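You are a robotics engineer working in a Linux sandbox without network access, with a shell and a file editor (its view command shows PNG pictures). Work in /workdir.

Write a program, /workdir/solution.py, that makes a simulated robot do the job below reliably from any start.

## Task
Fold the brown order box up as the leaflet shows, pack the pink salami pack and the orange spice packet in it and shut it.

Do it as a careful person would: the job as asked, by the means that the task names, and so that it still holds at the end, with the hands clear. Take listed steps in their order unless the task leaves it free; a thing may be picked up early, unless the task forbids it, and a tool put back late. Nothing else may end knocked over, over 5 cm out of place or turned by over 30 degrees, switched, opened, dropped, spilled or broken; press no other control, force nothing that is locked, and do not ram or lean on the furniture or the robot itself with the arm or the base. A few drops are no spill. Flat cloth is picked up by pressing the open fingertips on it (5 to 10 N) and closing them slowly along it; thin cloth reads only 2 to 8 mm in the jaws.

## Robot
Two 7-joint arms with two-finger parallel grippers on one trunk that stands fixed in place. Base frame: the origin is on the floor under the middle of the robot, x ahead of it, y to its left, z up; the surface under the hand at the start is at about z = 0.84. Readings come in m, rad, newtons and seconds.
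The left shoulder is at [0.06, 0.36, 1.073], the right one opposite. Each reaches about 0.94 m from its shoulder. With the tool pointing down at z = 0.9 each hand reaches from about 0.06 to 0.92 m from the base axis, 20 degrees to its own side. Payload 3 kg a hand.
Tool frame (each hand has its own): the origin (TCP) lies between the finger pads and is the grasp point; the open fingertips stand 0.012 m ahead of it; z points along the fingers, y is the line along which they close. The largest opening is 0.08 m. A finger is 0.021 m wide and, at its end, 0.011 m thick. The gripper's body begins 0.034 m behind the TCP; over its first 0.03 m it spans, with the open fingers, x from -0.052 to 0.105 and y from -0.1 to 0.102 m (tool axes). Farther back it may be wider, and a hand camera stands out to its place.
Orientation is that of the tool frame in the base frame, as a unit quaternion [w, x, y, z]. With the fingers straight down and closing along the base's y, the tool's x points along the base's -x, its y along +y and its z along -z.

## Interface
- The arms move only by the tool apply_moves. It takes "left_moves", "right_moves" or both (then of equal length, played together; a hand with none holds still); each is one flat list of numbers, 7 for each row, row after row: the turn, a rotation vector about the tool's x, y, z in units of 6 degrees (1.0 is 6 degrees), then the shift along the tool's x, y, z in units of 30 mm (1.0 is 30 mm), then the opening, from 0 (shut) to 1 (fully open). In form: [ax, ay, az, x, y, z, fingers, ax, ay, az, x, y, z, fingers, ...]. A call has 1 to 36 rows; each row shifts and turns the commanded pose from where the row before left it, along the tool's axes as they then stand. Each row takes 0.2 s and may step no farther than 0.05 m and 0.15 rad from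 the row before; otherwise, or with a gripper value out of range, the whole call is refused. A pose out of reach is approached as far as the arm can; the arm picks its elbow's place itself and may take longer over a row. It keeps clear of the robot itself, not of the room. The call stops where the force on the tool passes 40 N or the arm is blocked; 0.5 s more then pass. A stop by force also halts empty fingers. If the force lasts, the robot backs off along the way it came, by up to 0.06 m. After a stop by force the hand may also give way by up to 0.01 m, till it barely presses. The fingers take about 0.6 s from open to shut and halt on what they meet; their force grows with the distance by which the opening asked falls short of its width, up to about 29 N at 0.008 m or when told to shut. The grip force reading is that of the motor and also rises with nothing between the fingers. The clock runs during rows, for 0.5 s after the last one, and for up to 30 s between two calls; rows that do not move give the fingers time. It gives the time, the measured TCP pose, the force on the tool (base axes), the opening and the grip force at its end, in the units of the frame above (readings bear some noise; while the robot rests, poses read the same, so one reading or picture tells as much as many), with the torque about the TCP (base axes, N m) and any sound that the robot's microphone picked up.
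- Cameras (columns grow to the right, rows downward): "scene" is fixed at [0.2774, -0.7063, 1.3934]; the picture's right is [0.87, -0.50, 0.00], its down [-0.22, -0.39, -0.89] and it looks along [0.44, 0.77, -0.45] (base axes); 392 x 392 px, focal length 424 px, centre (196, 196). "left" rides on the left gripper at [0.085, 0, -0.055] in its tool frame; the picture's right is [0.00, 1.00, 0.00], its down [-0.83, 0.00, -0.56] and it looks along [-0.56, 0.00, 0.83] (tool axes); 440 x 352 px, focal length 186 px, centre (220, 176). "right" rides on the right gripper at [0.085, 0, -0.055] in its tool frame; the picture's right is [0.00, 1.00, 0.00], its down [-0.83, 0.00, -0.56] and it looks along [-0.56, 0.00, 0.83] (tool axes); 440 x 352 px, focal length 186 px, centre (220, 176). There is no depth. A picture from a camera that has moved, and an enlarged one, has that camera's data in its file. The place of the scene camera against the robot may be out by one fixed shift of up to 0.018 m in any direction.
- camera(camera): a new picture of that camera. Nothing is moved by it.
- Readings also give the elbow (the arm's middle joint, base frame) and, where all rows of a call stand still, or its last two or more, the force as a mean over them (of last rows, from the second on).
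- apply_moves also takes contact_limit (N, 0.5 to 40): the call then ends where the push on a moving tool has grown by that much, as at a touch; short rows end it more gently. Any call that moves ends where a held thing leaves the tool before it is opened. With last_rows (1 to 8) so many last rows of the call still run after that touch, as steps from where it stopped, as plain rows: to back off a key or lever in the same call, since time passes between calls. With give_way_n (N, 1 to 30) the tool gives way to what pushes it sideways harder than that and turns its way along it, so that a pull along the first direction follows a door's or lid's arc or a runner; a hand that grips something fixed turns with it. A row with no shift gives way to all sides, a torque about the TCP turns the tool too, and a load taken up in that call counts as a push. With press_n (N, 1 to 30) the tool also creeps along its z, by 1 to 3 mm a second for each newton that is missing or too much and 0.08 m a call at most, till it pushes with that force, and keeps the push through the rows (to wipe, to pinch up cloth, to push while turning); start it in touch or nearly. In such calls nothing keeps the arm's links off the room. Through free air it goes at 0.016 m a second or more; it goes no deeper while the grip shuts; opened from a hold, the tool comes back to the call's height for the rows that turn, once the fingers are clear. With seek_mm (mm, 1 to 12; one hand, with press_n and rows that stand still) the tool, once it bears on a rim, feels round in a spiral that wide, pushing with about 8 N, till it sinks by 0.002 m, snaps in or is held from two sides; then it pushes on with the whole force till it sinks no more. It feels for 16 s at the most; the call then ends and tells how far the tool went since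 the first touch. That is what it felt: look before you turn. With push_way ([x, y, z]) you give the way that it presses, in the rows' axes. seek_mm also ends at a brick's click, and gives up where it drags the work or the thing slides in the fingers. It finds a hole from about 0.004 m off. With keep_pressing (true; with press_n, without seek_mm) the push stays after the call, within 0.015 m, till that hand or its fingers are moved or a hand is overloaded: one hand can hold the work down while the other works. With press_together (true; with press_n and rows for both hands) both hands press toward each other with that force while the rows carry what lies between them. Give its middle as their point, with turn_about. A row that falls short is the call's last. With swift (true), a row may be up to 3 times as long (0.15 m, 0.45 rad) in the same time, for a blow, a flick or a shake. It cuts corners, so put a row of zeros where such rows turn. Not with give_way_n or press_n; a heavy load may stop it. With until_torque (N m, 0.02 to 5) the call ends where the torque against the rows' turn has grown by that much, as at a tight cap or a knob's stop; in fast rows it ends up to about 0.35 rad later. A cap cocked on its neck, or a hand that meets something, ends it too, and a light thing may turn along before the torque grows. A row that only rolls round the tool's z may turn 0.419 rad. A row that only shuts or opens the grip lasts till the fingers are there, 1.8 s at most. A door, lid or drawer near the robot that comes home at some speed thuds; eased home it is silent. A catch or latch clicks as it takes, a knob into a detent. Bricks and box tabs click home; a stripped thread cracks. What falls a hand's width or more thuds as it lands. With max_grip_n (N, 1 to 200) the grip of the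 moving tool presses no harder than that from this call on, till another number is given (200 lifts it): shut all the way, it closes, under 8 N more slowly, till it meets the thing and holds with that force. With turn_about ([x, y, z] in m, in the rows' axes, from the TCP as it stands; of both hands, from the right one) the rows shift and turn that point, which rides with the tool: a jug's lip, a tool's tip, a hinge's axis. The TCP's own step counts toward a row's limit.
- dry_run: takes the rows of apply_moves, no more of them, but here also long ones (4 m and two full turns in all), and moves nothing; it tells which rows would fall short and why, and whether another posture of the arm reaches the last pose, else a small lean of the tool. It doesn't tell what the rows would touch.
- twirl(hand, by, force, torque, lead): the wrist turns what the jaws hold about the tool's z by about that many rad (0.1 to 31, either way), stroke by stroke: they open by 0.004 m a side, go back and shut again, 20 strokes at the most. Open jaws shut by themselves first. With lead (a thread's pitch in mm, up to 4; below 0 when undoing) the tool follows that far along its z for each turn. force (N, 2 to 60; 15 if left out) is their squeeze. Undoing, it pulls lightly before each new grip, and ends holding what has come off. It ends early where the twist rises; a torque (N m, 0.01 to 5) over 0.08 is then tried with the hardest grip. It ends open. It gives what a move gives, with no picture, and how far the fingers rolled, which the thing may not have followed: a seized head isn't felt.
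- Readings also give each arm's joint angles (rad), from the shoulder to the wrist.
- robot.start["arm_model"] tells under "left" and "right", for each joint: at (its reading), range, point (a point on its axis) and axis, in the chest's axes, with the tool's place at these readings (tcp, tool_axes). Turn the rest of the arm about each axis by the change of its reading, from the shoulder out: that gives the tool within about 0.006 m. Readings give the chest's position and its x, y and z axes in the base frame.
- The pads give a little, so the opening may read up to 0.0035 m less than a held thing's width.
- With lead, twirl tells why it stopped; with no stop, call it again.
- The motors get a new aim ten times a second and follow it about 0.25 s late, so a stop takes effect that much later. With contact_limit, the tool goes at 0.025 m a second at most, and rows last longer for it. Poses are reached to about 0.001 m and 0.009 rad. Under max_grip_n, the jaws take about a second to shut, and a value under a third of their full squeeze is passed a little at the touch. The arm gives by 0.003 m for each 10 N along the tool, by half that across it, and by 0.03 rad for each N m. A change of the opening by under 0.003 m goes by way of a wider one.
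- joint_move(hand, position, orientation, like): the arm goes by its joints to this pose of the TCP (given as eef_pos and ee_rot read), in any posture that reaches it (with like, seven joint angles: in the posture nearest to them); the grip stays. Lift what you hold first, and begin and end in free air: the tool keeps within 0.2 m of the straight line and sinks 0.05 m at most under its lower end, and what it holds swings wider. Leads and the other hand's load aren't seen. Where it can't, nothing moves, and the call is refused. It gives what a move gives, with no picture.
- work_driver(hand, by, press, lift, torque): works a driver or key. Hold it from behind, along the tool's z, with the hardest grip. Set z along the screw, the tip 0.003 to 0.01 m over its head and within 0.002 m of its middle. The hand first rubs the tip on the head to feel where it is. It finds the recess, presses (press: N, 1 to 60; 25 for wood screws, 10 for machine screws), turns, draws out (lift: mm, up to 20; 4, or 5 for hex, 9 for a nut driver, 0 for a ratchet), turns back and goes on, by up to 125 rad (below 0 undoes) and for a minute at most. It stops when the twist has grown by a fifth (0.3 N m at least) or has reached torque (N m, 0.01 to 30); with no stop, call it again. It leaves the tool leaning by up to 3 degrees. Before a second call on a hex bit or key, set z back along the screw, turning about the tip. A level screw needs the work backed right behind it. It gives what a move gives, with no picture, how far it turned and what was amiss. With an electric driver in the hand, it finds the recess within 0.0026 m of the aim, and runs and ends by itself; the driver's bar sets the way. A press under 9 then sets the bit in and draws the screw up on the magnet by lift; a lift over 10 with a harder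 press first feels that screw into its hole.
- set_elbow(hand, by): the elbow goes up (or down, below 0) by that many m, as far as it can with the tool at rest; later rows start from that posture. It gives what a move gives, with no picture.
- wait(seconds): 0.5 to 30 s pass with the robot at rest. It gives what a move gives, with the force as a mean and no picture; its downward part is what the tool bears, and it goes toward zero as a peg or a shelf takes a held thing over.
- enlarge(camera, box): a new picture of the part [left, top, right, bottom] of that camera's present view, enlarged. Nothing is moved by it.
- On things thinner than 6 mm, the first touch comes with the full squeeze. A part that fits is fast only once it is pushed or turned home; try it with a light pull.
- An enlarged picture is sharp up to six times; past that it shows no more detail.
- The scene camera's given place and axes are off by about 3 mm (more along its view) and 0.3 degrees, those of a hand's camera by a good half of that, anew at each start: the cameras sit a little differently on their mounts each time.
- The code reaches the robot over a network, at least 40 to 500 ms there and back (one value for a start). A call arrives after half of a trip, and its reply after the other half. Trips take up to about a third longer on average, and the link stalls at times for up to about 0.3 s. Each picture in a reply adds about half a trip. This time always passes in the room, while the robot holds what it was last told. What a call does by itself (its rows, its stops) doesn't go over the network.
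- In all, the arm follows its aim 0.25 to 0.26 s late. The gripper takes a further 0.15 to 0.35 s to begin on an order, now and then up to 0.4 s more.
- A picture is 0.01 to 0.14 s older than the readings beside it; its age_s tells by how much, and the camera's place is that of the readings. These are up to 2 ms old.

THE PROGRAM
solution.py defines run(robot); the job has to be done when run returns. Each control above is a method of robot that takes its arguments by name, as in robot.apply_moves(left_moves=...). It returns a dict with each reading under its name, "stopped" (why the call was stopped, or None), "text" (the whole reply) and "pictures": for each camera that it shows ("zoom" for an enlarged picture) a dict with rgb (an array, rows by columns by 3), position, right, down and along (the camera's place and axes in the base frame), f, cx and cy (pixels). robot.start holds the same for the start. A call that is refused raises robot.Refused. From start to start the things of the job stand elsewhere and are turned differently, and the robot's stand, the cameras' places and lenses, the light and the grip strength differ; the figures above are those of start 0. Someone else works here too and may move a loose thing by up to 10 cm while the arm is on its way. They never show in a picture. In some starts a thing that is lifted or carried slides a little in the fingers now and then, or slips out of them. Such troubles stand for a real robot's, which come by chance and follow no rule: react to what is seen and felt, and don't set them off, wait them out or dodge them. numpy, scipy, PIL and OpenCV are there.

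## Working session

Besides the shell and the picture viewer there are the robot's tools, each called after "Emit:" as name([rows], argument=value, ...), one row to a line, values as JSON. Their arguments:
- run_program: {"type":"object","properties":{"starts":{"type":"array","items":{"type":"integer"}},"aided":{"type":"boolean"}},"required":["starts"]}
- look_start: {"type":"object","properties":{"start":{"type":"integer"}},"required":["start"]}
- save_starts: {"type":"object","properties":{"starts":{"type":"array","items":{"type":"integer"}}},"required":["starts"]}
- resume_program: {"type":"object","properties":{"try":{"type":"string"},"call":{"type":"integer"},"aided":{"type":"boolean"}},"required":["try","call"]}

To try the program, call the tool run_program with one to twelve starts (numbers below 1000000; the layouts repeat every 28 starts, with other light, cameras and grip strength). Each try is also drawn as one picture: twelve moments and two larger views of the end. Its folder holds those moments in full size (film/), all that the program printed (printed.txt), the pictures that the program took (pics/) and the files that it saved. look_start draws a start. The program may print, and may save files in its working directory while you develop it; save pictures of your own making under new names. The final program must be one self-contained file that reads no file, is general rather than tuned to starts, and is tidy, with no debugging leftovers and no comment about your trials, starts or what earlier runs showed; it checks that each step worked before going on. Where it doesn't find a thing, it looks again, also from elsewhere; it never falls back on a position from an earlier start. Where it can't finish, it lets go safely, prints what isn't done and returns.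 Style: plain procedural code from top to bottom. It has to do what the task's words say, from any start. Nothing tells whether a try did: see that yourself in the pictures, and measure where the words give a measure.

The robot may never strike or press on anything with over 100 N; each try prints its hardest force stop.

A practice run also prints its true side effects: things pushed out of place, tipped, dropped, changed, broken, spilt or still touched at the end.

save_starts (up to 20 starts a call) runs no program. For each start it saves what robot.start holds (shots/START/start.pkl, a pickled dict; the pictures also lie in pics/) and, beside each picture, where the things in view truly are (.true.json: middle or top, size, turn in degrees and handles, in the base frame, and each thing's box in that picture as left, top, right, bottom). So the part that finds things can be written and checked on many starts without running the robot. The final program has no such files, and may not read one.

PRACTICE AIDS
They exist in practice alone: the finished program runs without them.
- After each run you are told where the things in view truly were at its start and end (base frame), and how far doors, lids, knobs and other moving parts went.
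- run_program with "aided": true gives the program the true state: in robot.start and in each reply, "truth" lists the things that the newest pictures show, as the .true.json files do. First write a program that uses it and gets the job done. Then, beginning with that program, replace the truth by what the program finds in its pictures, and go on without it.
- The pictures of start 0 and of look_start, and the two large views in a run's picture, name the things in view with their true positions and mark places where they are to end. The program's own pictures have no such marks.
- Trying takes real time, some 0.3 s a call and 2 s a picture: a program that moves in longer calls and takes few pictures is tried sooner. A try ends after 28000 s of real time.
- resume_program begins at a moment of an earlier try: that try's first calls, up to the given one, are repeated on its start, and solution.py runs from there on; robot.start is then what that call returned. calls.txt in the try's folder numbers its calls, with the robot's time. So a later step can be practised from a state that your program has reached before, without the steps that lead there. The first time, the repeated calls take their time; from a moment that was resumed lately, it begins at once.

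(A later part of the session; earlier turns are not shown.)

```bash
cd /workdir; cat dev/p1_model.py dev/p3_motion.py
```

```text
"""Fold the order box, pack the salami and the spice packet in it, and shut it.

Lengths are in mm, angles in degrees, forces in N. The box frame has its origin on the counter
under the middle of the box's base; u runs to the right, v toward the lid and z up. A hand pose
is (place, axes, opening) in the robot's base frame.
"""
import re
from contextlib import suppress

import cv2
import numpy as np
from scipy.spatial.transform import Rotation

LEFT, RIGHT = -1, 1
BOTH = (LEFT, RIGHT)
NAME = {LEFT: 'left', RIGHT: 'right'}
SHOULDER = {LEFT: np.array([60., 360.]), RIGHT: np.array([60., -360.])}
SHOULDER_HEIGHT = 1073.
CAMERA_PLACE = np.array([85., 0., -55.])
UP = np.array([0., 0., 1.])
CARD = 3.0
NARROW = 4      # the opening of fingers that push as one
FLANK = 13      # how far their outer faces then are from the middle
PACKETS = {'salami pack': (110, 48), 'spice packet': (85, 46)}
PACKET_TOP = 21

# For pushing the flat blank, places in the plane are complex numbers.
BLANK_MIDDLE, BLANK_RADIUS = 50j, 120.      # of the blank's friction on the counter
PUSH_EDGES, PUSH_WAYS = np.array([(side * u + v * 1j, side * du + dv * 1j) for side in BOTH for u, v, du, dv in (
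    (40, 251, 0, -1), (72, 215, -1, 0), (128, 160, -1, 0), (108, 179, -0.33, -0.94), (127.5, -72, -1, 0),
    (65, -107.5, 0, 1), (216, -24, -1, 0), (216, 24, -1, 0), (198, 42, 0, -1), (198, -42, 0, 1),
    (160, 44, 0, -1), (160, -44, 0, 1))]).T
PUSH_LENGTHS = np.array([0, 6, 12, 20, 30, 45, 60, 80, 100, 125, 150])

state = {}      # the box's place and crease angles, and the errors of the cameras' mounts
scene = {}      # the counter, the tray and the leaflet
reading = {}    # the robot's newest readings
aim = {}        # the pose that each hand was last told to take
sounds = []     # all that the microphone has heard
done = set()    # the parts of the job that have been checked


class Failed(Exception):
    """A step did not have the effect that it should."""


def require(condition, trouble):
    if not condition:
        raise Failed(trouble)


# ---------------------------------------------------------------- geometry

def cos(angle):
    return np.cos(np.radians(angle))


def sin(angle):
    return np.sin(np.radians(angle))


def unit(angle):
    return np.exp(1j * np.radians(angle))


def bearing(vector):
    return np.degrees(np.arctan2(vector[1], vector[0]))


def turned(spin):
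    """The rotation matrix of a rotation vector."""
    return cv2.Rodrigues(np.radians(np.array(spin, float)))[0]


def rot_x(angle):
    return turned([angle, 0, 0])


def rot_y(angle):
    return turned([0, angle, 0])


def rot_z(angle):
    return turned([0, 0, angle])


def spin_between(axes, other_axes):
    return Rotation.from_matrix(axes.T @ other_axes).as_rotvec(degrees=True)


def tool(azimuth, lean=0):
    """Tool axes with the fingers down and the camera toward `azimuth`, leaning toward the camera."""
    return rot_z(azimuth) @ np.diag([1., -1., -1.]) @ rot_y(-lean)


def box_origin():
    return np.array([state['x'], state['y'], scene['height']])


def to_box(point):
    return (point - box_origin()) @ rot_z(state['yaw'])


def put(point, axes, opening=NARROW, spot=(0, 0, 12)):
    """The pose that brings `spot` of the tool (the fingertips) to `point` of the box frame."""
    frame = rot_z(state['yaw'])
    return box_origin() + frame @ point - frame @ axes @ spot, frame @ axes, opening


def backed_off(pose, distance, rise=0):
    place, axes, opening = pose
    return place - distance * axes[:, 2] + rise * UP, axes, opening


def shifted(hand, shift):
    """The hand's present aim, shifted along the box's axes."""
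    place, axes, opening = aim[hand]
    return place + rot_z(state['yaw']) @ shift, axes, opening


# ---------------------------------------------------------------- the box

def mirrored(half):
    return half + [(-u, v) for u, v in half[::-1]]


def make_panels():
    """For each panel of the blank: its parent, a point and the axis of its crease, and its outline."""
    ear = [(85, 49.5), (124, 49.5), (127.5, 53), (127.5, 88.5), (102, 103.5), (85, 104.5)]
    wing = [(77, 109), (90, 112), (100, 117), (110, 125), (120, 136), (128, 147), (128, 172), (77, 190)]
    tuck = [(72, 197), (72, 229), (70.3, 237.4), (65.6, 244.6), (58.4, 249.3), (50, 251)]
    inner = [(156.1, 44), (216, 41.5), (216, 10), (219, 9), (219, -9), (216, -10), (216, -41.5), (156.1, -44)]
    panels = {
        'base': (None, (0, 0), (0, 0), mirrored([(88.3, -46.4), (88.3, 46.4)])),
        'front wall': ('base', (0, -46.4), (-1, 0), mirrored([(85, -46.4), (85, -107.5), (12, -107.5), (7, -100)])),
        'back wall': ('base', (0, 46.4), (1, 0), mirrored([(85, 46.4), (85, 107.3)])),
        'lid': ('back wall', (0, 107.3), (1, 0), mirrored([(77, 107.3), (77, 197)])),
        'tuck': ('lid', (0, 197), (1, 0), mirrored(tuck))}
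    for side in BOTH:
        for name, parent, crease, outline in (
                ('front ear', 'front wall', 84.9, [(u, -v) for u, v in ear]),
                ('back ear', 'back wall', 84.9, ear),
                ('wing', 'lid', 77, wing),
                ('outer wall', 'base', 88.3, [(88.3, 48), (149.3, 48), (149.3, -48), (88.3, -48)]),
                ('wall top', ('outer wall', side), 149.3, [(149.3, 48), (156.1, 44), (156.1, -44), (149.3, -48)]),
                ('inner wall', ('wall top', side), 156.1, inner)):
            panels[name, side] = (parent, (side * crease, 0), (0, -side), [(side * u, v) for u, v in outline])
    return panels


def make_rim():
    """Points along all panels' outlines: their panel's number, their place and the outline's direction."""
    numbers, places, directions = [], [], []
    for number, (_, _, _, outline) in enumerate(PANELS.values()):
        corners = np.c_[outline, np.zeros(len(outline))]
        for start, end in zip(corners, np.roll(corners, -1, 0)):
            length = np.linalg.norm(end - start)
            for along in np.arange(2.5, length - 2, 4):
                numbers.append(number)
                places.append(start + (end - start) * along / length)
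                directions.append((end - start) / length)
    return np.array(numbers), np.array(places), np.array(directions)


PANELS = make_panels()
CREASES = [name for name in PANELS if name != 'base']
RIM_PANEL, RIM_PLACE, RIM_DIRECTION = make_rim()


def panel_frames(guess):
    """For each panel the rotation and the shift that take points of the flat blank into the base frame."""
    frames = {'base': (rot_z(guess['yaw']), np.array([guess['x'], guess['y'], scene['height']]))}
    for name in CREASES:
        parent, crease, axis, _ = PANELS[name]
        axes, origin = frames[parent]
        fold = turned(guess[name] * np.array([*axis, 0]))
        pivot = np.array([*crease, CARD / 2])
        frames[name] = (axes @ fold, origin + axes @ (pivot - fold @ pivot))
    return frames


def card_point(name, u, v):
    """Where a point of a panel now is, in the box frame."""
    axes, origin = panel_frames(state)[name]
    return to_box(origin + axes @ [u, v, CARD / 2])


def lid_elevation():
    """The angle at which the lid rises from straight back: 90 when upright, 180 when shut."""
    return state['back wall'] + state['lid']


def lid_hinge(back_wall):
    return np.array([0, 46.4 + 61 * cos(back_wall), 1.5 + 61 * sin(back_wall)])


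# ---------------------------------------------------------------- moving the hands

def note(reply):
    """Keep a reply's readings and sounds."""
    for hand in BOTH:
        name = NAME[hand]
        if name + '_eef_pos' in reply:
            w, x, y, z = reply[name + '_ee_rot']
            reading[hand] = {'place': np.array(reply[name + '_eef_pos']) * 1000,
                             'axes': Rotation.from_quat([x, y, z, w]).as_matrix(),
                             'opening': reply[name + '_gripper_width'] * 1000,
                             'joints': reply.get(name + '_joint angles'),
                             'force': np.array(reply.get(name + '_mean force', reply[name + '_ft_force']))}
    sounds.extend(line for line in reply['text'].split('\n') if line.startswith('heard'))
    return reply


def resync(hand):
    """Take the hand's aim from its readings; under load the arm stands short of its aim."""
    now = reading[hand]
    give = now['force'] * [0.15, 0.15, 0.4] if np.linalg.norm(now['force']) > 3 else 0
    aim[hand] = (now['place'] - give, now['axes'], aim[hand][2])


def move(robot, hand, *poses, step=30, swing=7, slack=12, again=True, **options):
    """Take a hand through poses, in straight rows of at most `step` mm and `swing` degrees.

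    With a contact limit among the options, it tells whether the hand touched something.
    After a mere jolt it goes on once, more slowly.
    """
    rows, goals = [], []
    for number, (place, axes, opening) in enumerate(poses):
        start, start_axes, _ = aim[hand]
        spin = spin_between(start_axes, axes)
        count = int(np.ceil(max(1, np.linalg.norm(place - start) / step, np.linalg.norm(spin) / swing)))
        for k in range(count):
            shift = (place - start) / count @ start_axes @ turned(spin * k / count)
            rows.append([*spin / count / 6, *shift / 30, opening / 80])
            goals.append(number)
        aim[hand] = (place, axes, opening)
    for first in range(0, len(rows), 36):
        numbers = [float(number) for row in rows[first:first + 36] for number in row]
        reply = note(robot.apply_moves(**{NAME[hand] + '_moves': numbers}, **options))
        if reply['stopped']:
            break
    miss = np.linalg.norm(reading[hand]['place'] - aim[hand][0])
    short = 'out of reach' in reply['text']
    if reply['stopped'] or short:
        resync(hand)
    elif 'press_n' in options:
        axes = aim[hand][1]
        resync(hand)
        aim[hand] = (aim[hand][0], axes, aim[hand][2])
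    if reply['stopped'] and 'contact_limit' in options:
        return True
    jolt = re.search(r'row (\d+).* limit at 4[01] N', reply['stopped'] or '')
    if jolt and again:
        rest = poses[goals[first + int(jolt[1]) - 1]:]
        return move(robot, hand, *rest, step=step / 2, swing=swing, slack=slack, again=False, **options)
    require(not reply['stopped'], f"the {NAME[hand]} hand was stopped: {reply['stopped']}")
    require(not short or miss < slack, f'the {NAME[hand]} hand cannot reach its place')
    return False


def sink_to(robot, hand, pose):
    """Come down to a pose just over the counter, in steps that take out what the arm misses it by."""
    for _ in range(4):
        resync(hand)
        above = reading[hand]['place'][2] - pose[0][2]
        if above < 0.45:
            break
        move(robot, hand, backed_off(pose, 0, 0.3 * above - 0.2))


def swing_to(robot, hand, pose, posture):
    """Go to a pose by the joints, in the arm's posture that is nearest to the given one."""
    x, y, z, w = Rotation.from_matrix(pose[1]).as_quat().tolist()
    note(robot.joint_move(hand=NAME[hand], position=(pose[0] / 1000).tolist(), orientation=[w, x, y, z], like=posture))
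    resync(hand)


def grip(robot, hand, opening, **options):
    move(robot, hand, (*aim[hand][:2], opening), **options)


def push(robot, hand, force, way, *poses, **options):
    """Run through poses, or stand, while pushing steadily along `way` of the box frame."""
    way = (rot_z(state['yaw']) @ way @ aim[hand][1]).tolist()
    move(robot, hand, *(poses or [aim[hand]] * 8), press_n=force, push_way=way, **options)


def push_till_felt(robot, hand, force, way, **options):
    for _ in range(4):
        push(robot, hand, force, way, **options)
        if -reading[hand]['force'] @ rot_z(state['yaw']) @ way > 0.6 * force:
            return
    raise Failed(f'the {NAME[hand]} hand did not meet the card')


def bear_down(robot, hand, force):
    """Press down, and keep pressing while the other hand works."""
    push_till_felt(robot, hand, force, -UP, keep_pressing=True)


def ease_off(robot, hand):
    resync(hand)
    move(robot, hand, (reading[hand]['place'], *aim[hand][1:]))


def pinch(robot, hand, what):
    grip(robot, hand, 0, max_grip_n=200)
    require(0.8 < reading[hand]['opening'] < 6, f'the {NAME[hand]} hand did not get hold of the {what}')


def carry(robot, hand, goal):
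    """Slide the box, which the hand holds, to a goal (x, y, yaw) on the counter."""
    place, axes, opening = aim[hand]
    point, axes = to_box(place), rot_z(-state['yaw']) @ axes
    state.update(zip(('x', 'y', 'yaw'), goal))
    move(robot, hand, put(point, axes, opening, (0, 0, 0)), step=10, swing=3.5)


# ---------------------------------------------------------------- looking

def view_pose(target, azimuth, distance, height):
    """The pose whose camera has `target` in the clear part of its picture, from that side and height."""
    eye = target + [distance * cos(azimuth), distance * sin(azimuth), height]
    axes = tool(azimuth, bearing([height, distance]) - 20)
    return eye - axes @ CAMERA_PLACE, axes, 80


def go_near(robot, hand, pose):
    """Take a free hand to a high pose, or as near to it as the arm reaches with ease, in a plain posture."""
    place, axes, opening = pose
    across, aside, along = (place - [*SHOULDER[hand], SHOULDER_HEIGHT]) @ axes - [0, 0, 210]
    too_far = max(0, np.hypot(np.hypot(across, aside) - 88, along) - 660)
    inward = axes @ [across, aside, along] / np.linalg.norm([across, aside, along]) * [1, 1, 0]
    resync(hand)
    move(robot, hand, (place - too_far * inward, axes, opening), step=45, swing=8, slack=60)
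    joints = reading[hand]['joints']
    if abs(joints[0]) > 0.6 or abs(joints[2]) > 1.5 or joints[5] < 0.3:
        with suppress(robot.Refused):
            swing_to(robot, hand, aim[hand], [0, 0.2, 0.3 * hand, joints[3], 0, 1.2, 0])


def take_view(robot, hand, pose=None):
    if pose is not None:
        go_near(robot, hand, pose)
    return make_view(note(robot.camera(camera=NAME[hand]))['pictures'][NAME[hand]], hand)


def watch_pose(hand):
    """Where a hand waits, high on its own side of the box, with the whole box in sight."""
    return view_pose(put([0, 20, 60], np.eye(3), spot=(0, 0, 0))[0], state['yaw'] + 90 - 90 * hand, 280, 320)


def park(robot, hand):
    """Take a hand out of the other one's way, to before its own shoulder."""
    go_near(robot, hand, (np.array([*SHOULDER[hand] * [1, 1.45] + [370, 0], scene['height'] + 300]), tool(180), 80))


def look(robot, hands, expected=None):
    """Withdraw the given hands and measure the box with their cameras."""
    fit_box([take_view(robot, hand, watch_pose(hand)) for hand in hands], expected or {})


def blank_middle():
    return put([0, BLANK_MIDDLE.imag, 0], np.eye(3), spot=(0, 0, 0))[0]


def look_at_blank(robot):
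    views = [take_view(robot, LEFT, view_pose(blank_middle(), 180 + scene['bearing'], 150, 380))]
    search_place(views, range(-60, 61, 6))
    fit_box(views, {})


def find_blank(robot):
    """Find the flat blank: from where the hands stand, else from above several places."""
    tries = [(LEFT, None), (RIGHT, None)]
    tries += [(LEFT, view_pose(np.array([x, y, scene['height']]), 180, 150, 400))
              for x, y in ((650, 250), (650, 0), (600, 500), (350, 650))]
    for hand, pose in tries:
        try:
            views = [take_view(robot, hand, pose)]
            search_place(views, range(-180, 180, 8))
            fit_edges(views, {'x': 30, 'y': 30, 'yaw': 10})
            if covered(views) > 0.85:
                return
        except Failed:
            continue
    raise Failed('the flat box was not found')


def search_packet(robot, name):
    """Find a packet from above: where it was last seen, else about the right of the box."""
    places = [scene[name]] if name in scene else []
    places += [box_origin()[:2] + rot_z(scene['bearing'])[:2, :2] @ shift
               for shift in ((0, -380), (0, -520), (0, -220), (0, -80))]
    for place in places:
        view = take_view(robot, RIGHT, view_pose(np.array([*place, scene['height']]), 200, 60, 320))
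        found = find_packet(view, name, *PACKETS[name])
        if found:
            scene[name] = found[0]
            return found
    raise Failed(f'the {name} was not found')


def feel_counter_top(robot):
    axes = rot_z(-state['yaw']) @ tool(180)
    move(robot, LEFT, put([-30, 0, 60], axes), put([-30, 0, 15], axes), step=45)
    push_till_felt(robot, LEFT, 6, -UP)
    scene['height'] = reading[LEFT]['place'][2] - 12 - CARD
    move(robot, LEFT, shifted(LEFT, [0, 0, 100]))


def feel_counter_edge(robot, hand, target):
    """Where the counter's edge crosses the line from the robot to a place on the counter."""
    way = np.array([*target, 0]) / np.linalg.norm(target)
    axes = tool(bearing(-way))
    start = way * max(440, np.linalg.norm(target) - 260) + (scene['height'] + 12) * UP
    move(robot, hand, (start + 110 * UP, axes, NARROW), (start + 15 * UP, axes, NARROW), step=45)
    require(not move(robot, hand, (start - 10 * UP, axes, NARROW), contact_limit=8), 'the counter is too near')
    require(move(robot, hand, (start - 10 * UP + 220 * way, axes, NARROW), contact_limit=8), 'the counter is too far')
    push_till_felt(robot, hand, 5, way @ rot_z(state['yaw']))
    touch = reading[hand]['place'] + 8 * way
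    move(robot, hand, (touch - 30 * way, axes, NARROW), (touch - 30 * way + 200 * UP, axes, NARROW), step=45)
    return touch[:2]


def find_leaflet(robot, tray):
    """The near left corner of the leaflet, which stands behind the tray and is known by its brown drawings."""
    frame = rot_z(scene['bearing'])
    view = take_view(robot, RIGHT, view_pose(np.array([*tray, scene['height']]) + frame @ [90, 30, 0], 180, 170, 330))
    box_mask = cv2.dilate(silhouette(view, state), np.ones((11, 11), np.uint8))
    drawings = [unproject(view, pixels, 0) @ frame for pixels in blobs(view['card'] & ~box_mask, 150)]
    low = [p for p in drawings if 230 < p[:, 0].min() - scene['edge'] < 340 and p[:, 1].max() < scene['tray'][1] + 330]
    if not low:
        return np.array([scene['edge'] + 240, scene['tray'][1] + 300])
    leftmost = max(low, key=lambda p: p[:, 1].max())
    return np.array([leftmost[:, 0].min() - 35, leftmost[:, 1].max() + 25])


def survey(robot):
    """Find the blank, the packets on their tray, the counter's top and edge, and the leaflet."""
    find_blank(robot)
    for name, size in PACKETS.items():
        found = find_packet(take_view(robot, RIGHT), name, *size)
        scene[name] = found[0] if found else search_packet(robot, name)[0]
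    tray = np.mean([scene[name] for name in PACKETS], axis=0)
    park(robot, RIGHT)
    look_at_blank(robot)
    feel_counter_top(robot)
    left = feel_counter_edge(robot, LEFT, 0.8 * box_origin()[:2] + 0.2 * tray)
    park(robot, LEFT)
    right = feel_counter_edge(robot, RIGHT, tray)
    scene['bearing'] = bearing(left - right) - 90
    frame = rot_z(scene['bearing'])[:2, :2]
    scene['edge'], scene['tray'] = left @ frame[:, 0], tray @ frame
    scene['leaflet'] = find_leaflet(robot, tray)
    park(robot, RIGHT)


def calibrate(robot):
    """Measure how the cameras sit on the hands, from views of the flat blank from several sides."""
    views = []
    for hand, distance, azimuths in ((RIGHT, 230, (215, 255, 295)), (LEFT, 150, (225, 160, 95))):
        park(robot, -hand)
        for azimuth in azimuths:
            views.append(take_view(robot, hand, view_pose(blank_middle(), azimuth + scene['bearing'], distance, 330)))
    go_near(robot, LEFT, watch_pose(LEFT))
    mounts = {('mount', hand, k): 2.5 if k < 3 else 0.3 for hand in BOTH for k in range(6)}
    fit_edges(views, {'x': 20, 'y': 20, 'yaw': 10, 'blur': 1, **mounts})
    require(covered(views) > 0.8, 'the flat box does not look as it should')
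```

```bash
cd /workdir; cat dev/p2_vision.py; cat dev/hook.py; cat dev/build.py; cat dev/sum.sh dev/sec.sh dev/tl.sh
```

```text
# ---------------------------------------------------------------- pictures

def colour_shares(rgb):
    """The shares of red, green and blue in each pixel, with the picture's colour cast taken out."""
    pixels = cv2.GaussianBlur(rgb.astype(np.float32), (0, 0), 0.6) + 2
    shares = pixels / pixels.sum(2, keepdims=True)
    grey = np.full(3, 1 / 3)
    for limit in (0.07, 0.03):
        grey = np.median(shares[np.abs(shares - grey).max(2) < limit], axis=0)
    pixels /= 3 * grey.astype(np.float32)
    return pixels, pixels / pixels.sum(2, keepdims=True)


def make_view(picture, hand):
    """A picture with its camera's data, and its masks of the card and of the two packets."""
    pixels, shares = colour_shares(picture['rgb'])
    red, green, blue = np.moveaxis(shares, 2, 0)
    warmth = red - blue
    hue = (green - blue) / np.maximum(warmth, 1e-3)
    return {'hand': hand, 'place': np.array(picture['position']) * 1000,
            'axes': np.array([picture['right'], picture['down'], picture['along']]).T,
            'focal': picture['f'], 'centre': np.array([picture['cx'], picture['cy']]) - 0.5,
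            'tint': pixels[..., 0] - pixels[..., 2],
            'card': ((warmth > 0.085) & (warmth < 0.36) & (hue > 0.3) & (hue < 0.85)).astype(np.uint8),
            'salami pack': ((red - green > 0.09) & (hue < 0.15)).astype(np.uint8),
            'spice packet': ((warmth > 0.36) & (hue > 0.2) & (hue < 0.7)).astype(np.uint8)}


def camera_frame(view, guess):
    error = [guess['mount', view['hand'], k] for k in range(6)]
    return view['place'] + view['axes'] @ error[:3], view['axes'] @ turned(error[3:])


def project(view, points, guess):
    place, axes = camera_frame(view, guess)
    local = (points - place) @ axes
    return view['centre'] + view['focal'] * local[..., :2] / np.maximum(local[..., 2:], 20)


def unproject(view, pixels, height):
    """The places of pixels on the level plane `height` above the counter."""
    place, axes = camera_frame(view, state)
    rays = np.c_[(pixels - view['centre']) / view['focal'], np.ones(len(pixels))] @ axes.T
    return place + rays * (scene['height'] + height - place[2]) / np.minimum(rays[:, 2:], -0.05)


def sample(image, pixels):
    pixels = pixels.astype(np.float32)
    return cv2.remap(image, pixels[..., 0], pixels[..., 1], cv2.INTER_LINEAR, borderMode=cv2.BORDER_REPLICATE)


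def blobs(mask, least=30):
    """The pixels of each patch of a mask, the largest patch first."""
    count, labels, stats, _ = cv2.connectedComponentsWithStats(mask)
    order = sorted(range(1, count), key=lambda k: -stats[k, cv2.CC_STAT_AREA])
    return [np.argwhere(labels == k)[:, ::-1] for k in order if stats[k, cv2.CC_STAT_AREA] >= least]


def silhouette(view, guess):
    """The mask that the box would give in a view."""
    mask = np.zeros_like(view['card'])
    for name, (axes, origin) in panel_frames(guess).items():
        outline = PANELS[name][3]
        for face in (0, CARD):
            corners = project(view, np.c_[outline, np.full(len(outline), face)] @ axes.T + origin, guess)
            cv2.fillPoly(mask, [np.round(corners * 8).astype(np.int32)], 1, shift=3)
    return mask


def mismatch(views, guess):
    """The pixels in which the pictures differ from the guessed box, as a share of the box's."""
    masks = [silhouette(view, guess) for view in views]
    wrong = sum(np.count_nonzero(mask != view['card']) for mask, view in zip(masks, views))
    return wrong / max(1, sum(np.count_nonzero(view['card']) for view in views))


def covered(views):
    """The share of the box's silhouette in which the pictures do show card."""
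    masks = [silhouette(view, state) for view in views]
    shown = sum(np.count_nonzero(mask & view['card']) for mask, view in zip(masks, views))
    return shown / max(1, sum(np.count_nonzero(mask) for mask in masks))


def rim_points(guess, chosen, places):
    axes, origins = (np.array(part)[RIM_PANEL[chosen]] for part in zip(*panel_frames(guess).values()))
    return np.einsum('nij,nj->ni', axes, places) + origins


def match_edges(view, reach):
    """Pair points on the silhouette's border with the card's nearest edge in the picture."""
    chosen = np.tile(np.arange(len(RIM_PANEL)), 2)
    lower, upper, ahead = (project(view, rim_points(state, chosen, RIM_PLACE[chosen] + step), state)
                           for step in (0, CARD * UP, RIM_DIRECTION[chosen]))
    normal = (ahead - lower)[:, ::-1] * [1, -1] * np.repeat([[1], [-1]], len(RIM_PANEL), 0)
    normal /= np.linalg.norm(normal, axis=1, keepdims=True) + 1e-9
    on_top = np.sum((upper - lower) * normal, axis=1) > 0
    pixel = np.where(on_top[:, None], upper, lower)
    places = RIM_PLACE[chosen] + np.outer(on_top, CARD * UP)

    beyond = pixel[:, None] + normal[:, None] * np.array([[2], [3.5], [5]])
    in_sight = np.all((pixel > 4) & (pixel < np.array(view['card'].shape[::-1]) - 5), axis=1)
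    border = in_sight & ~sample(silhouette(view, state), beyond).any(1)

    steps = np.arange(-reach - 2, reach + 2.1, 0.5)
    card = sample(view['card'], pixel[:, None] + normal[:, None] * steps[:, None]) > 0
    ends = card[:, 1:-4] & card[:, 2:-3] & ~card[:, 3:-2] & ~card[:, 5:]
    offset = steps[2:-3][np.argmin(np.where(ends, np.abs(steps[2:-3]), np.inf), axis=1)]

    steps = np.arange(-2.5, 2.6, 0.5)
    tint = sample(view['tint'], pixel[:, None] + normal[:, None] * (offset[:, None] + steps)[..., None])
    fall = np.maximum(-np.diff(tint), 0) ** 2 + 1e-9
    offset = offset + fall @ (steps[1:] - 0.25) / fall.sum(1)
    keep = border & ends.any(1)
    return chosen[keep], places[keep], normal[keep], (pixel + normal * offset[:, None])[keep]


def edge_errors(views, matches, guess):
    return np.concatenate([
        np.sum((project(view, rim_points(guess, chosen, places), guess) - seen) * normal, axis=1) + guess['blur']
        for view, (chosen, places, normal, seen) in zip(views, matches)])


def fit_edges(views, spreads, reaches=(16, 12, 8, 5, 4, 3, 2, 2)):
    """Move the entries of the state that `spreads` names till the box's outline lies on the edges seen."""
    keys, spread = list(spreads), np.array(list(spreads.values()), float)
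    start = np.array([state[key] for key in keys])
    for reach in reaches:
        matches = [match_edges(view, reach) for view in views]
        errors = edge_errors(views, matches, state)
        require(len(errors) > 40, 'the box is not in sight')
        slopes = np.array([edge_errors(views, matches, {**state, key: state[key] + 0.05}) - errors
                           for key in keys]).T / 0.05
        now = np.array([state[key] for key in keys])
        change = np.zeros(len(keys))
        for _ in range(4):
            weighted = slopes.T / (1 + ((errors + slopes @ change) / (0.25 * reach)) ** 2) ** 2
            change = np.linalg.solve(weighted @ slopes + np.diag(spread ** -2),
                                     (start - now) * spread ** -2 - weighted @ errors)
        state.update(zip(keys, now + change))


def search_place(views, turns):
    """Find the box anew, wherever the largest patch of card is."""
    patches = blobs(views[0]['card'], 500)
    require(patches, 'the box is not in sight')
    middle = unproject(views[0], patches[0], 10).mean(0)
    guesses = [dict(state)]
    for turn in turns:
        guess = {**state, 'x': middle[0], 'y': middle[1], 'yaw': state['yaw'] + turn}
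        for _ in range(3):
            pixels = np.argwhere(silhouette(views[0], guess))[:, ::-1]
            if len(pixels):
                shift = middle - unproject(views[0], pixels, 10).mean(0)
                guess.update(x=guess['x'] + shift[0], y=guess['y'] + shift[1])
        guesses.append(guess)
    state.update(min(guesses, key=lambda guess: mismatch(views, guess)))


def search_folds(views):
    """Try other angles of the back wall, lid and tuck, each with and without taking the next panel along."""
    for creases in 2 * [('back wall',), ('back wall', 'lid'), ('lid',), ('lid', 'tuck'), ('tuck',)]:
        def bent(change):
            return {**state, **{name: state[name] + sign * change for name, sign in zip(creases, (1, -1))}}

        state.update(bent(min(range(-32, 33, 4), key=lambda change: mismatch(views, bent(change)) + 6e-4 * abs(change))))


def fit_box(views, expected):
    """Measure the box's place and folds; `expected` holds the angles that the last step should have left."""
    before = {name: state[name] for name in expected}
    state.update(expected)
    if covered(views) < 0.75:
        search_place(views, range(-30, 31, 6))
    for name, angle in expected.items():
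        angles = np.arange(min(angle, before[name]) - 12, max(angle, before[name]) + 13, 4)
        state[name] = min(angles, key=lambda a: mismatch(views, {**state, name: a}) + 5e-5 * abs(a - angle))
    if state['back wall'] > 30:
        search_folds(views)
    loose = [name for name in CREASES if state[name] != 0 and name not in done]
    fit_edges(views, {'x': 20, 'y': 20, 'yaw': 10, **dict.fromkeys(loose, 4)})
    require(covered(views) > 0.6, 'the box does not look as it should')


def find_packet(view, name, length, width):
    """The middle of a packet's top and the bearing of its long side, or None."""
    mask = cv2.morphologyEx(view[name], cv2.MORPH_CLOSE, np.ones((5, 5), np.uint8))
    for pixels in blobs(mask):
        points = unproject(view, pixels, PACKET_TOP)[:, :2].astype(np.float32)
        middle, sides, angle = cv2.minAreaRect(points)
        if abs(max(sides) - length) < 14 and abs(min(sides) - width) < 14:
            return np.array(middle), angle + 90 * (sides[1] > sides[0])
    return None

# ================= dev hook =================
import pickle, base64, sys, time, traceback, zlib
np.set_printoptions(precision=1, suppress=True, linewidth=220)
TR = {}
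DEV = dict(n=0, fits=0, t0=time.time(), clock=0)
def log(*a):
    with open('log.txt', 'a') as f: print(*a, file=f)
def short(name):
    if isinstance(name, str): return {'front wall': 'FW', 'back wall': 'BW', 'lid': 'L', 'tuck': 'TF'}.get(name, name)
    return 'LR'[name[1] > 0] + {'front ear': 'FE', 'back ear': 'BE', 'wing': 'W', 'outer wall': 'OW', 'wall top': 'WT', 'inner wall': 'IW'}[name[0]]
def true_name(name):
    if isinstance(name, str): return {'tuck': 'tuck flap'}.get(name, name)
    return NAME[name[1]] + ' ' + {'wing': 'lid wing'}.get(name[0], name[0])
def true_state():
    out = {}
    b = TR.get('brown order box')
    if b and not b.get('old'):
        c = np.array(b['centre'][:2]) * 1000; a = b['yaw']; P = [c]
        for n, l in {'front wall': (0, -46.4), 'back wall': (0, 46.4), 'left outer wall': (-88.3, 0), 'right outer wall': (88.3, 0)}.items():
            if n in TR and not TR[n].get('old'): P.append(np.array(TR[n]['pivot'][:2]) * 1000 - rot_z(a)[:2, :2] @ l)
        c = np.mean(P, 0); out.update(x=c[0], y=c[1], yaw=a, tilt=b.get('tilt'))
    for name in CREASES:
        t = TR.get(true_name(name))
        if t and not t.get('old') and 'now' in t: out[name] = t['now']
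    return out
def angles_text(s, skip_done=True):
    return ' '.join(f'{short(n)}={s[n]:.0f}' for n in CREASES if n in s and abs(s[n]) > 0.9 and not (skip_done and n in done and abs(s[n] - 90) < 4))
def true_text():
    s = true_state(); text = angles_text(s)
    if 'x' in s:
        d = to_box(np.array([s['x'], s['y'], 840]))
        text += f" | box {d[0]:.0f},{d[1]:.0f},{(s['yaw'] - state['yaw'] + 180) % 360 - 180:.0f}" + (f" tilt {s['tilt']}" if s['tilt'] else '')
    for n in ('pink salami pack', 'orange spice packet'):
        if n in TR and not TR[n].get('old'):
            d = to_box(np.array(TR[n]['centre']) * 1000)
            if abs(d[0]) < 150 and abs(d[1]) < 150: text += f" | {n.split()[1]} {d} {(TR[n]['yaw'] - state['yaw'] + 90) % 180 - 90:.0f} t{TR[n].get('tilt')}"
    return text
class Proxy:
    def __init__(self, robot):
        self.robot, self.start, self.Refused = robot, robot.start, robot.Refused
        self.take(robot.start)
    def take(self, r):
        if 'truth' in r:
            tt = r['truth']; tt = tt['things'] if isinstance(tt, dict) else tt
            for t in TR.values(): t['old'] = True
            for t in tt: TR[t['name'].replace('brown order box ', '')] = dict(t)
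        DEV['clock'] = r.get('clock') or DEV['clock']
    def peek(self):
        if 'truth' in self.start:
            DEV['n'] += 1; self.take(self.robot.camera(camera='scene'))
    def __getattr__(self, method):
        def call(**k):
            try: r = getattr(self.robot, method)(**k)
            except self.Refused as e:
                DEV['n'] += 1; log('  REFUSED', method, str(e)[:300]); raise
            DEV['n'] += 1; self.take(r)
            if method in ('apply_moves', 'joint_move'):
                hand = LEFT if 'left_moves' in k or k.get('hand') == 'left' else RIGHT
                n = DEV['n']
                if TRACE: self.peek()
                f = [s for s in traceback.extract_stack() if s.name not in ('call', 'move', 'push', 'grip', 'push_till_felt', 'sink_to')][-1]
                q = r[NAME[hand] + '_ee_rot']; axes = Rotation.from_quat([q[1], q[2], q[3], q[0]]).as_matrix()
                tip = to_box(np.array(r[NAME[hand] + '_eef_pos']) * 1000 + 12 * axes[:, 2])
                F = np.array(r.get(NAME[hand] + '_mean force', r[NAME[hand] + '_ft_force'])) @ rot_z(state['yaw'])
                ex = [l.replace("hand out of reach, approached as far as the arm can", "OOR")[:170] for l in r['text'].split('\n') if l.strip() and not l.startswith(('left_', 'right_', 'chest', 'clock', 'taken')) and 'force on the tool changed' not in l and 'times;' not in l and 'stops so far' not in l and 'joints allow' not in l]
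                log(f" {n} {f.name}:{f.lineno} {NAME[hand][0].upper()} {tip[0]:.0f},{tip[1]:.0f},{tip[2]:.1f} F{F[0]:.0f},{F[1]:.0f},{F[2]:.0f} w{r[NAME[hand] + '_gripper_width'] * 1000:.1f}",
                    ('q' + ','.join(f'{x:.1f}' for x in r[NAME[hand] + '_joint angles'])) if JOINTS else '', '|', true_text() if TRACE else '', *(['!!', ex] if ex else []))
            return r
        return call
_make_view = make_view
def make_view(picture, hand):
    view = _make_view(picture, hand)
    view['raw'] = {k: (np.array(picture[k]) if k != 'rgb' else np.array(picture['rgb'], np.uint8)) for k in ('rgb', 'position', 'right', 'down', 'along', 'f', 'cx', 'cy')}
    return view
_fit_box = fit_box
def fit_box(views, *args, **kw):
    DEV['fits'] += 1; before = dict(state); DEV['robot'].peek(); true = true_state(); t0 = time.time()
    try: _fit_box(views, *args, **kw)
    finally:
        pickle.dump(dict(views=[(v['raw'], v['hand']) for v in views], args=args, kw=kw, before=before, after=dict(state), true=true, scene=dict(scene), done=set(done), step=DEV.get('step'), reading=dict(reading)),
                    open(f"fit{DEV['fits']:03d}.pkl", 'wb'))
        err = ''
        if 'x' in true: err = f"err {state['x'] - true['x']:.1f},{state['y'] - true['y']:.1f},{(state['yaw'] - true['yaw'] + 180) % 360 - 180:.1f} "
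        err += ' '.join(f'{short(n)}{state[n] - true[n]:+.0f}' for n in CREASES if n in true and abs(state[n] - true[n]) > 2.5 and n not in done)
        log(f" FIT{DEV['fits']} {''.join(NAME[v['hand']][0] for v in views)} {state['x']:.0f},{state['y']:.0f},{state['yaw']:.1f} {angles_text(state)} cov{covered(views):.2f} mis{mismatch(views, state):.2f} {time.time() - t0:.1f}s || {err}")
_attempt = attempt
def attempt(robot, step):
    DEV['step'] = step.__name__
    log(f"== {step.__name__} call {DEV['n']} t={DEV['clock']} real {time.time() - DEV['t0']:.0f}s")
    pickle.dump(dict(state=state, scene=scene, aim=aim, done=done, sounds=sounds, reading=reading, n=DEV['n'], fits=DEV['fits']), open(f'at_{step.__name__}.pkl', 'wb'))
    if step.__name__ == STOP_AT: return False
    ok = _attempt(robot, step)
    if step.__name__ in ('survey', 'calibrate'):
        log('  scene', {k: np.round(v, 1).tolist() for k, v in scene.items()}, 'mount', np.round([state['mount', h, k] for h in BOTH for k in range(6)], 2).tolist(), 'blur %.2f' % state['blur'])
    return ok
_print = print
def print(*a, **k):
    if not k: log('PRINT', *a)
    _print(*a, **k)
_let_go = let_go
def let_go(robot):
    if NO_RETRY: raise SystemExit
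    _let_go(robot)
_run = run
_begin = begin
def begin(robot):
    _begin(robot)
    if RESUME:
        saved = pickle.loads(zlib.decompress(base64.b64decode(RESUME[1])))
        state.update(saved['state']); scene.update(saved['scene']); aim.update(saved['aim']); done.update(saved['done']); sounds.extend(saved['sounds'])
        for h in BOTH:
            if h not in reading: reading[h] = saved['reading'][h]
        DEV.update(n=saved['n'], fits=saved['fits'])
        STEPS[:] = STEPS[[s.__name__ for s in STEPS].index(RESUME[0]):]
def run(robot):
    DEV['robot'] = proxy = Proxy(robot)
    if RESUME and 'left_eef_pos' not in robot.start:
        saved = pickle.loads(zlib.decompress(base64.b64decode(RESUME[1]))); reading.update(saved['reading'])
    try: _run(proxy)
    except SystemExit: pass
    except Exception:
        log(traceback.format_exc()); raise
    log(f"== end call {DEV['n']} t={DEV['clock']} real {time.time() - DEV['t0']:.0f}s")
"""build.py [final] [trace] [joints] [noretry] [stop=STEP] [resume=RUN:STEP]"""
import sys, glob, pickle, base64, zlib, py_compile
A=sys.argv[1:]; opt=dict(a.split('=') for a in A if '=' in a)
src='\n'.join(open(f).read().rstrip('\n')+'\n\n' for f in sorted(glob.glob('/workdir/dev/p[0-9]_*.py'))).rstrip('\n')+'\n'
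if 'final' not in A:
    res=None
    if 'resume' in opt:
        r,step=opt['resume'].split(':'); d=glob.glob(f'/workdir/runs/{r}*')[0]
        raw=open(f'{d}/at_{step}.pkl','rb').read(); res=(step,base64.b64encode(zlib.compress(raw)).decode())
        print('resume',d.split('/')[-1],'call',pickle.loads(raw)['n'])
    src+=f"\nTRACE={'trace' in A}; JOINTS={'joints' in A}; NO_RETRY={'noretry' in A}; STOP_AT={opt.get('stop')!r}; RESUME={res!r}\n"+open('/workdir/dev/hook.py').read()
    if 'extra' in opt: src+=open('/workdir/dev/'+opt['extra']).read()
open('/workdir/solution.py','w').write(src); py_compile.compile('/workdir/solution.py',doraise=True)
# sum.sh RUN : summary of each start of a run
for d in /workdir/runs/$(printf %03d $1)_*; do echo "#### $(basename $d)"; grep -E "^==|PRINT|!!|REFUSED|Error|FIT${2}" $d/log.txt | sed -E 's/ q[-0-9.,]+ / /; s/ cov[0-9.]+ mis/ m/; s/ [0-9.]+s \|\|/ ||/' | cut -c1-${3:-200}; done
# sec.sh RUN START FROM TO [q] : log lines of calls FROM..TO (joints only with q)
awk -v a=$3 -v b=$4 '{ if ($1 ~ /^[0-9]+$/) n=$1+0; if (n>=a && n<=b) print }' /workdir/runs/$(printf %03d $1)_start$2/log.txt | sed -E "s/the force on the tool passed its limit/FORCE/; s/\(the readings are from after the stop\)//; s/; the commanded pose.*//; s/ cov[0-9.]+ mis/ m/; s/ [0-9.]+s \|\|/ ||/; s/ \| box -?0,-?0,-?0$//; $([ -z "$5" ] && echo 's/ q[-0-9.,]+ / /')" | cut -c1-210
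# tl.sh RUN START N [skip]: tail of a log
tail -n ${3:-12} /workdir/runs/$(printf %03d $1)_start$2/log.txt | sed -E 's/the force on the tool passed its limit/FORCE/; s/\(the readings are.*//' | cut -c1-${4:-190}
```

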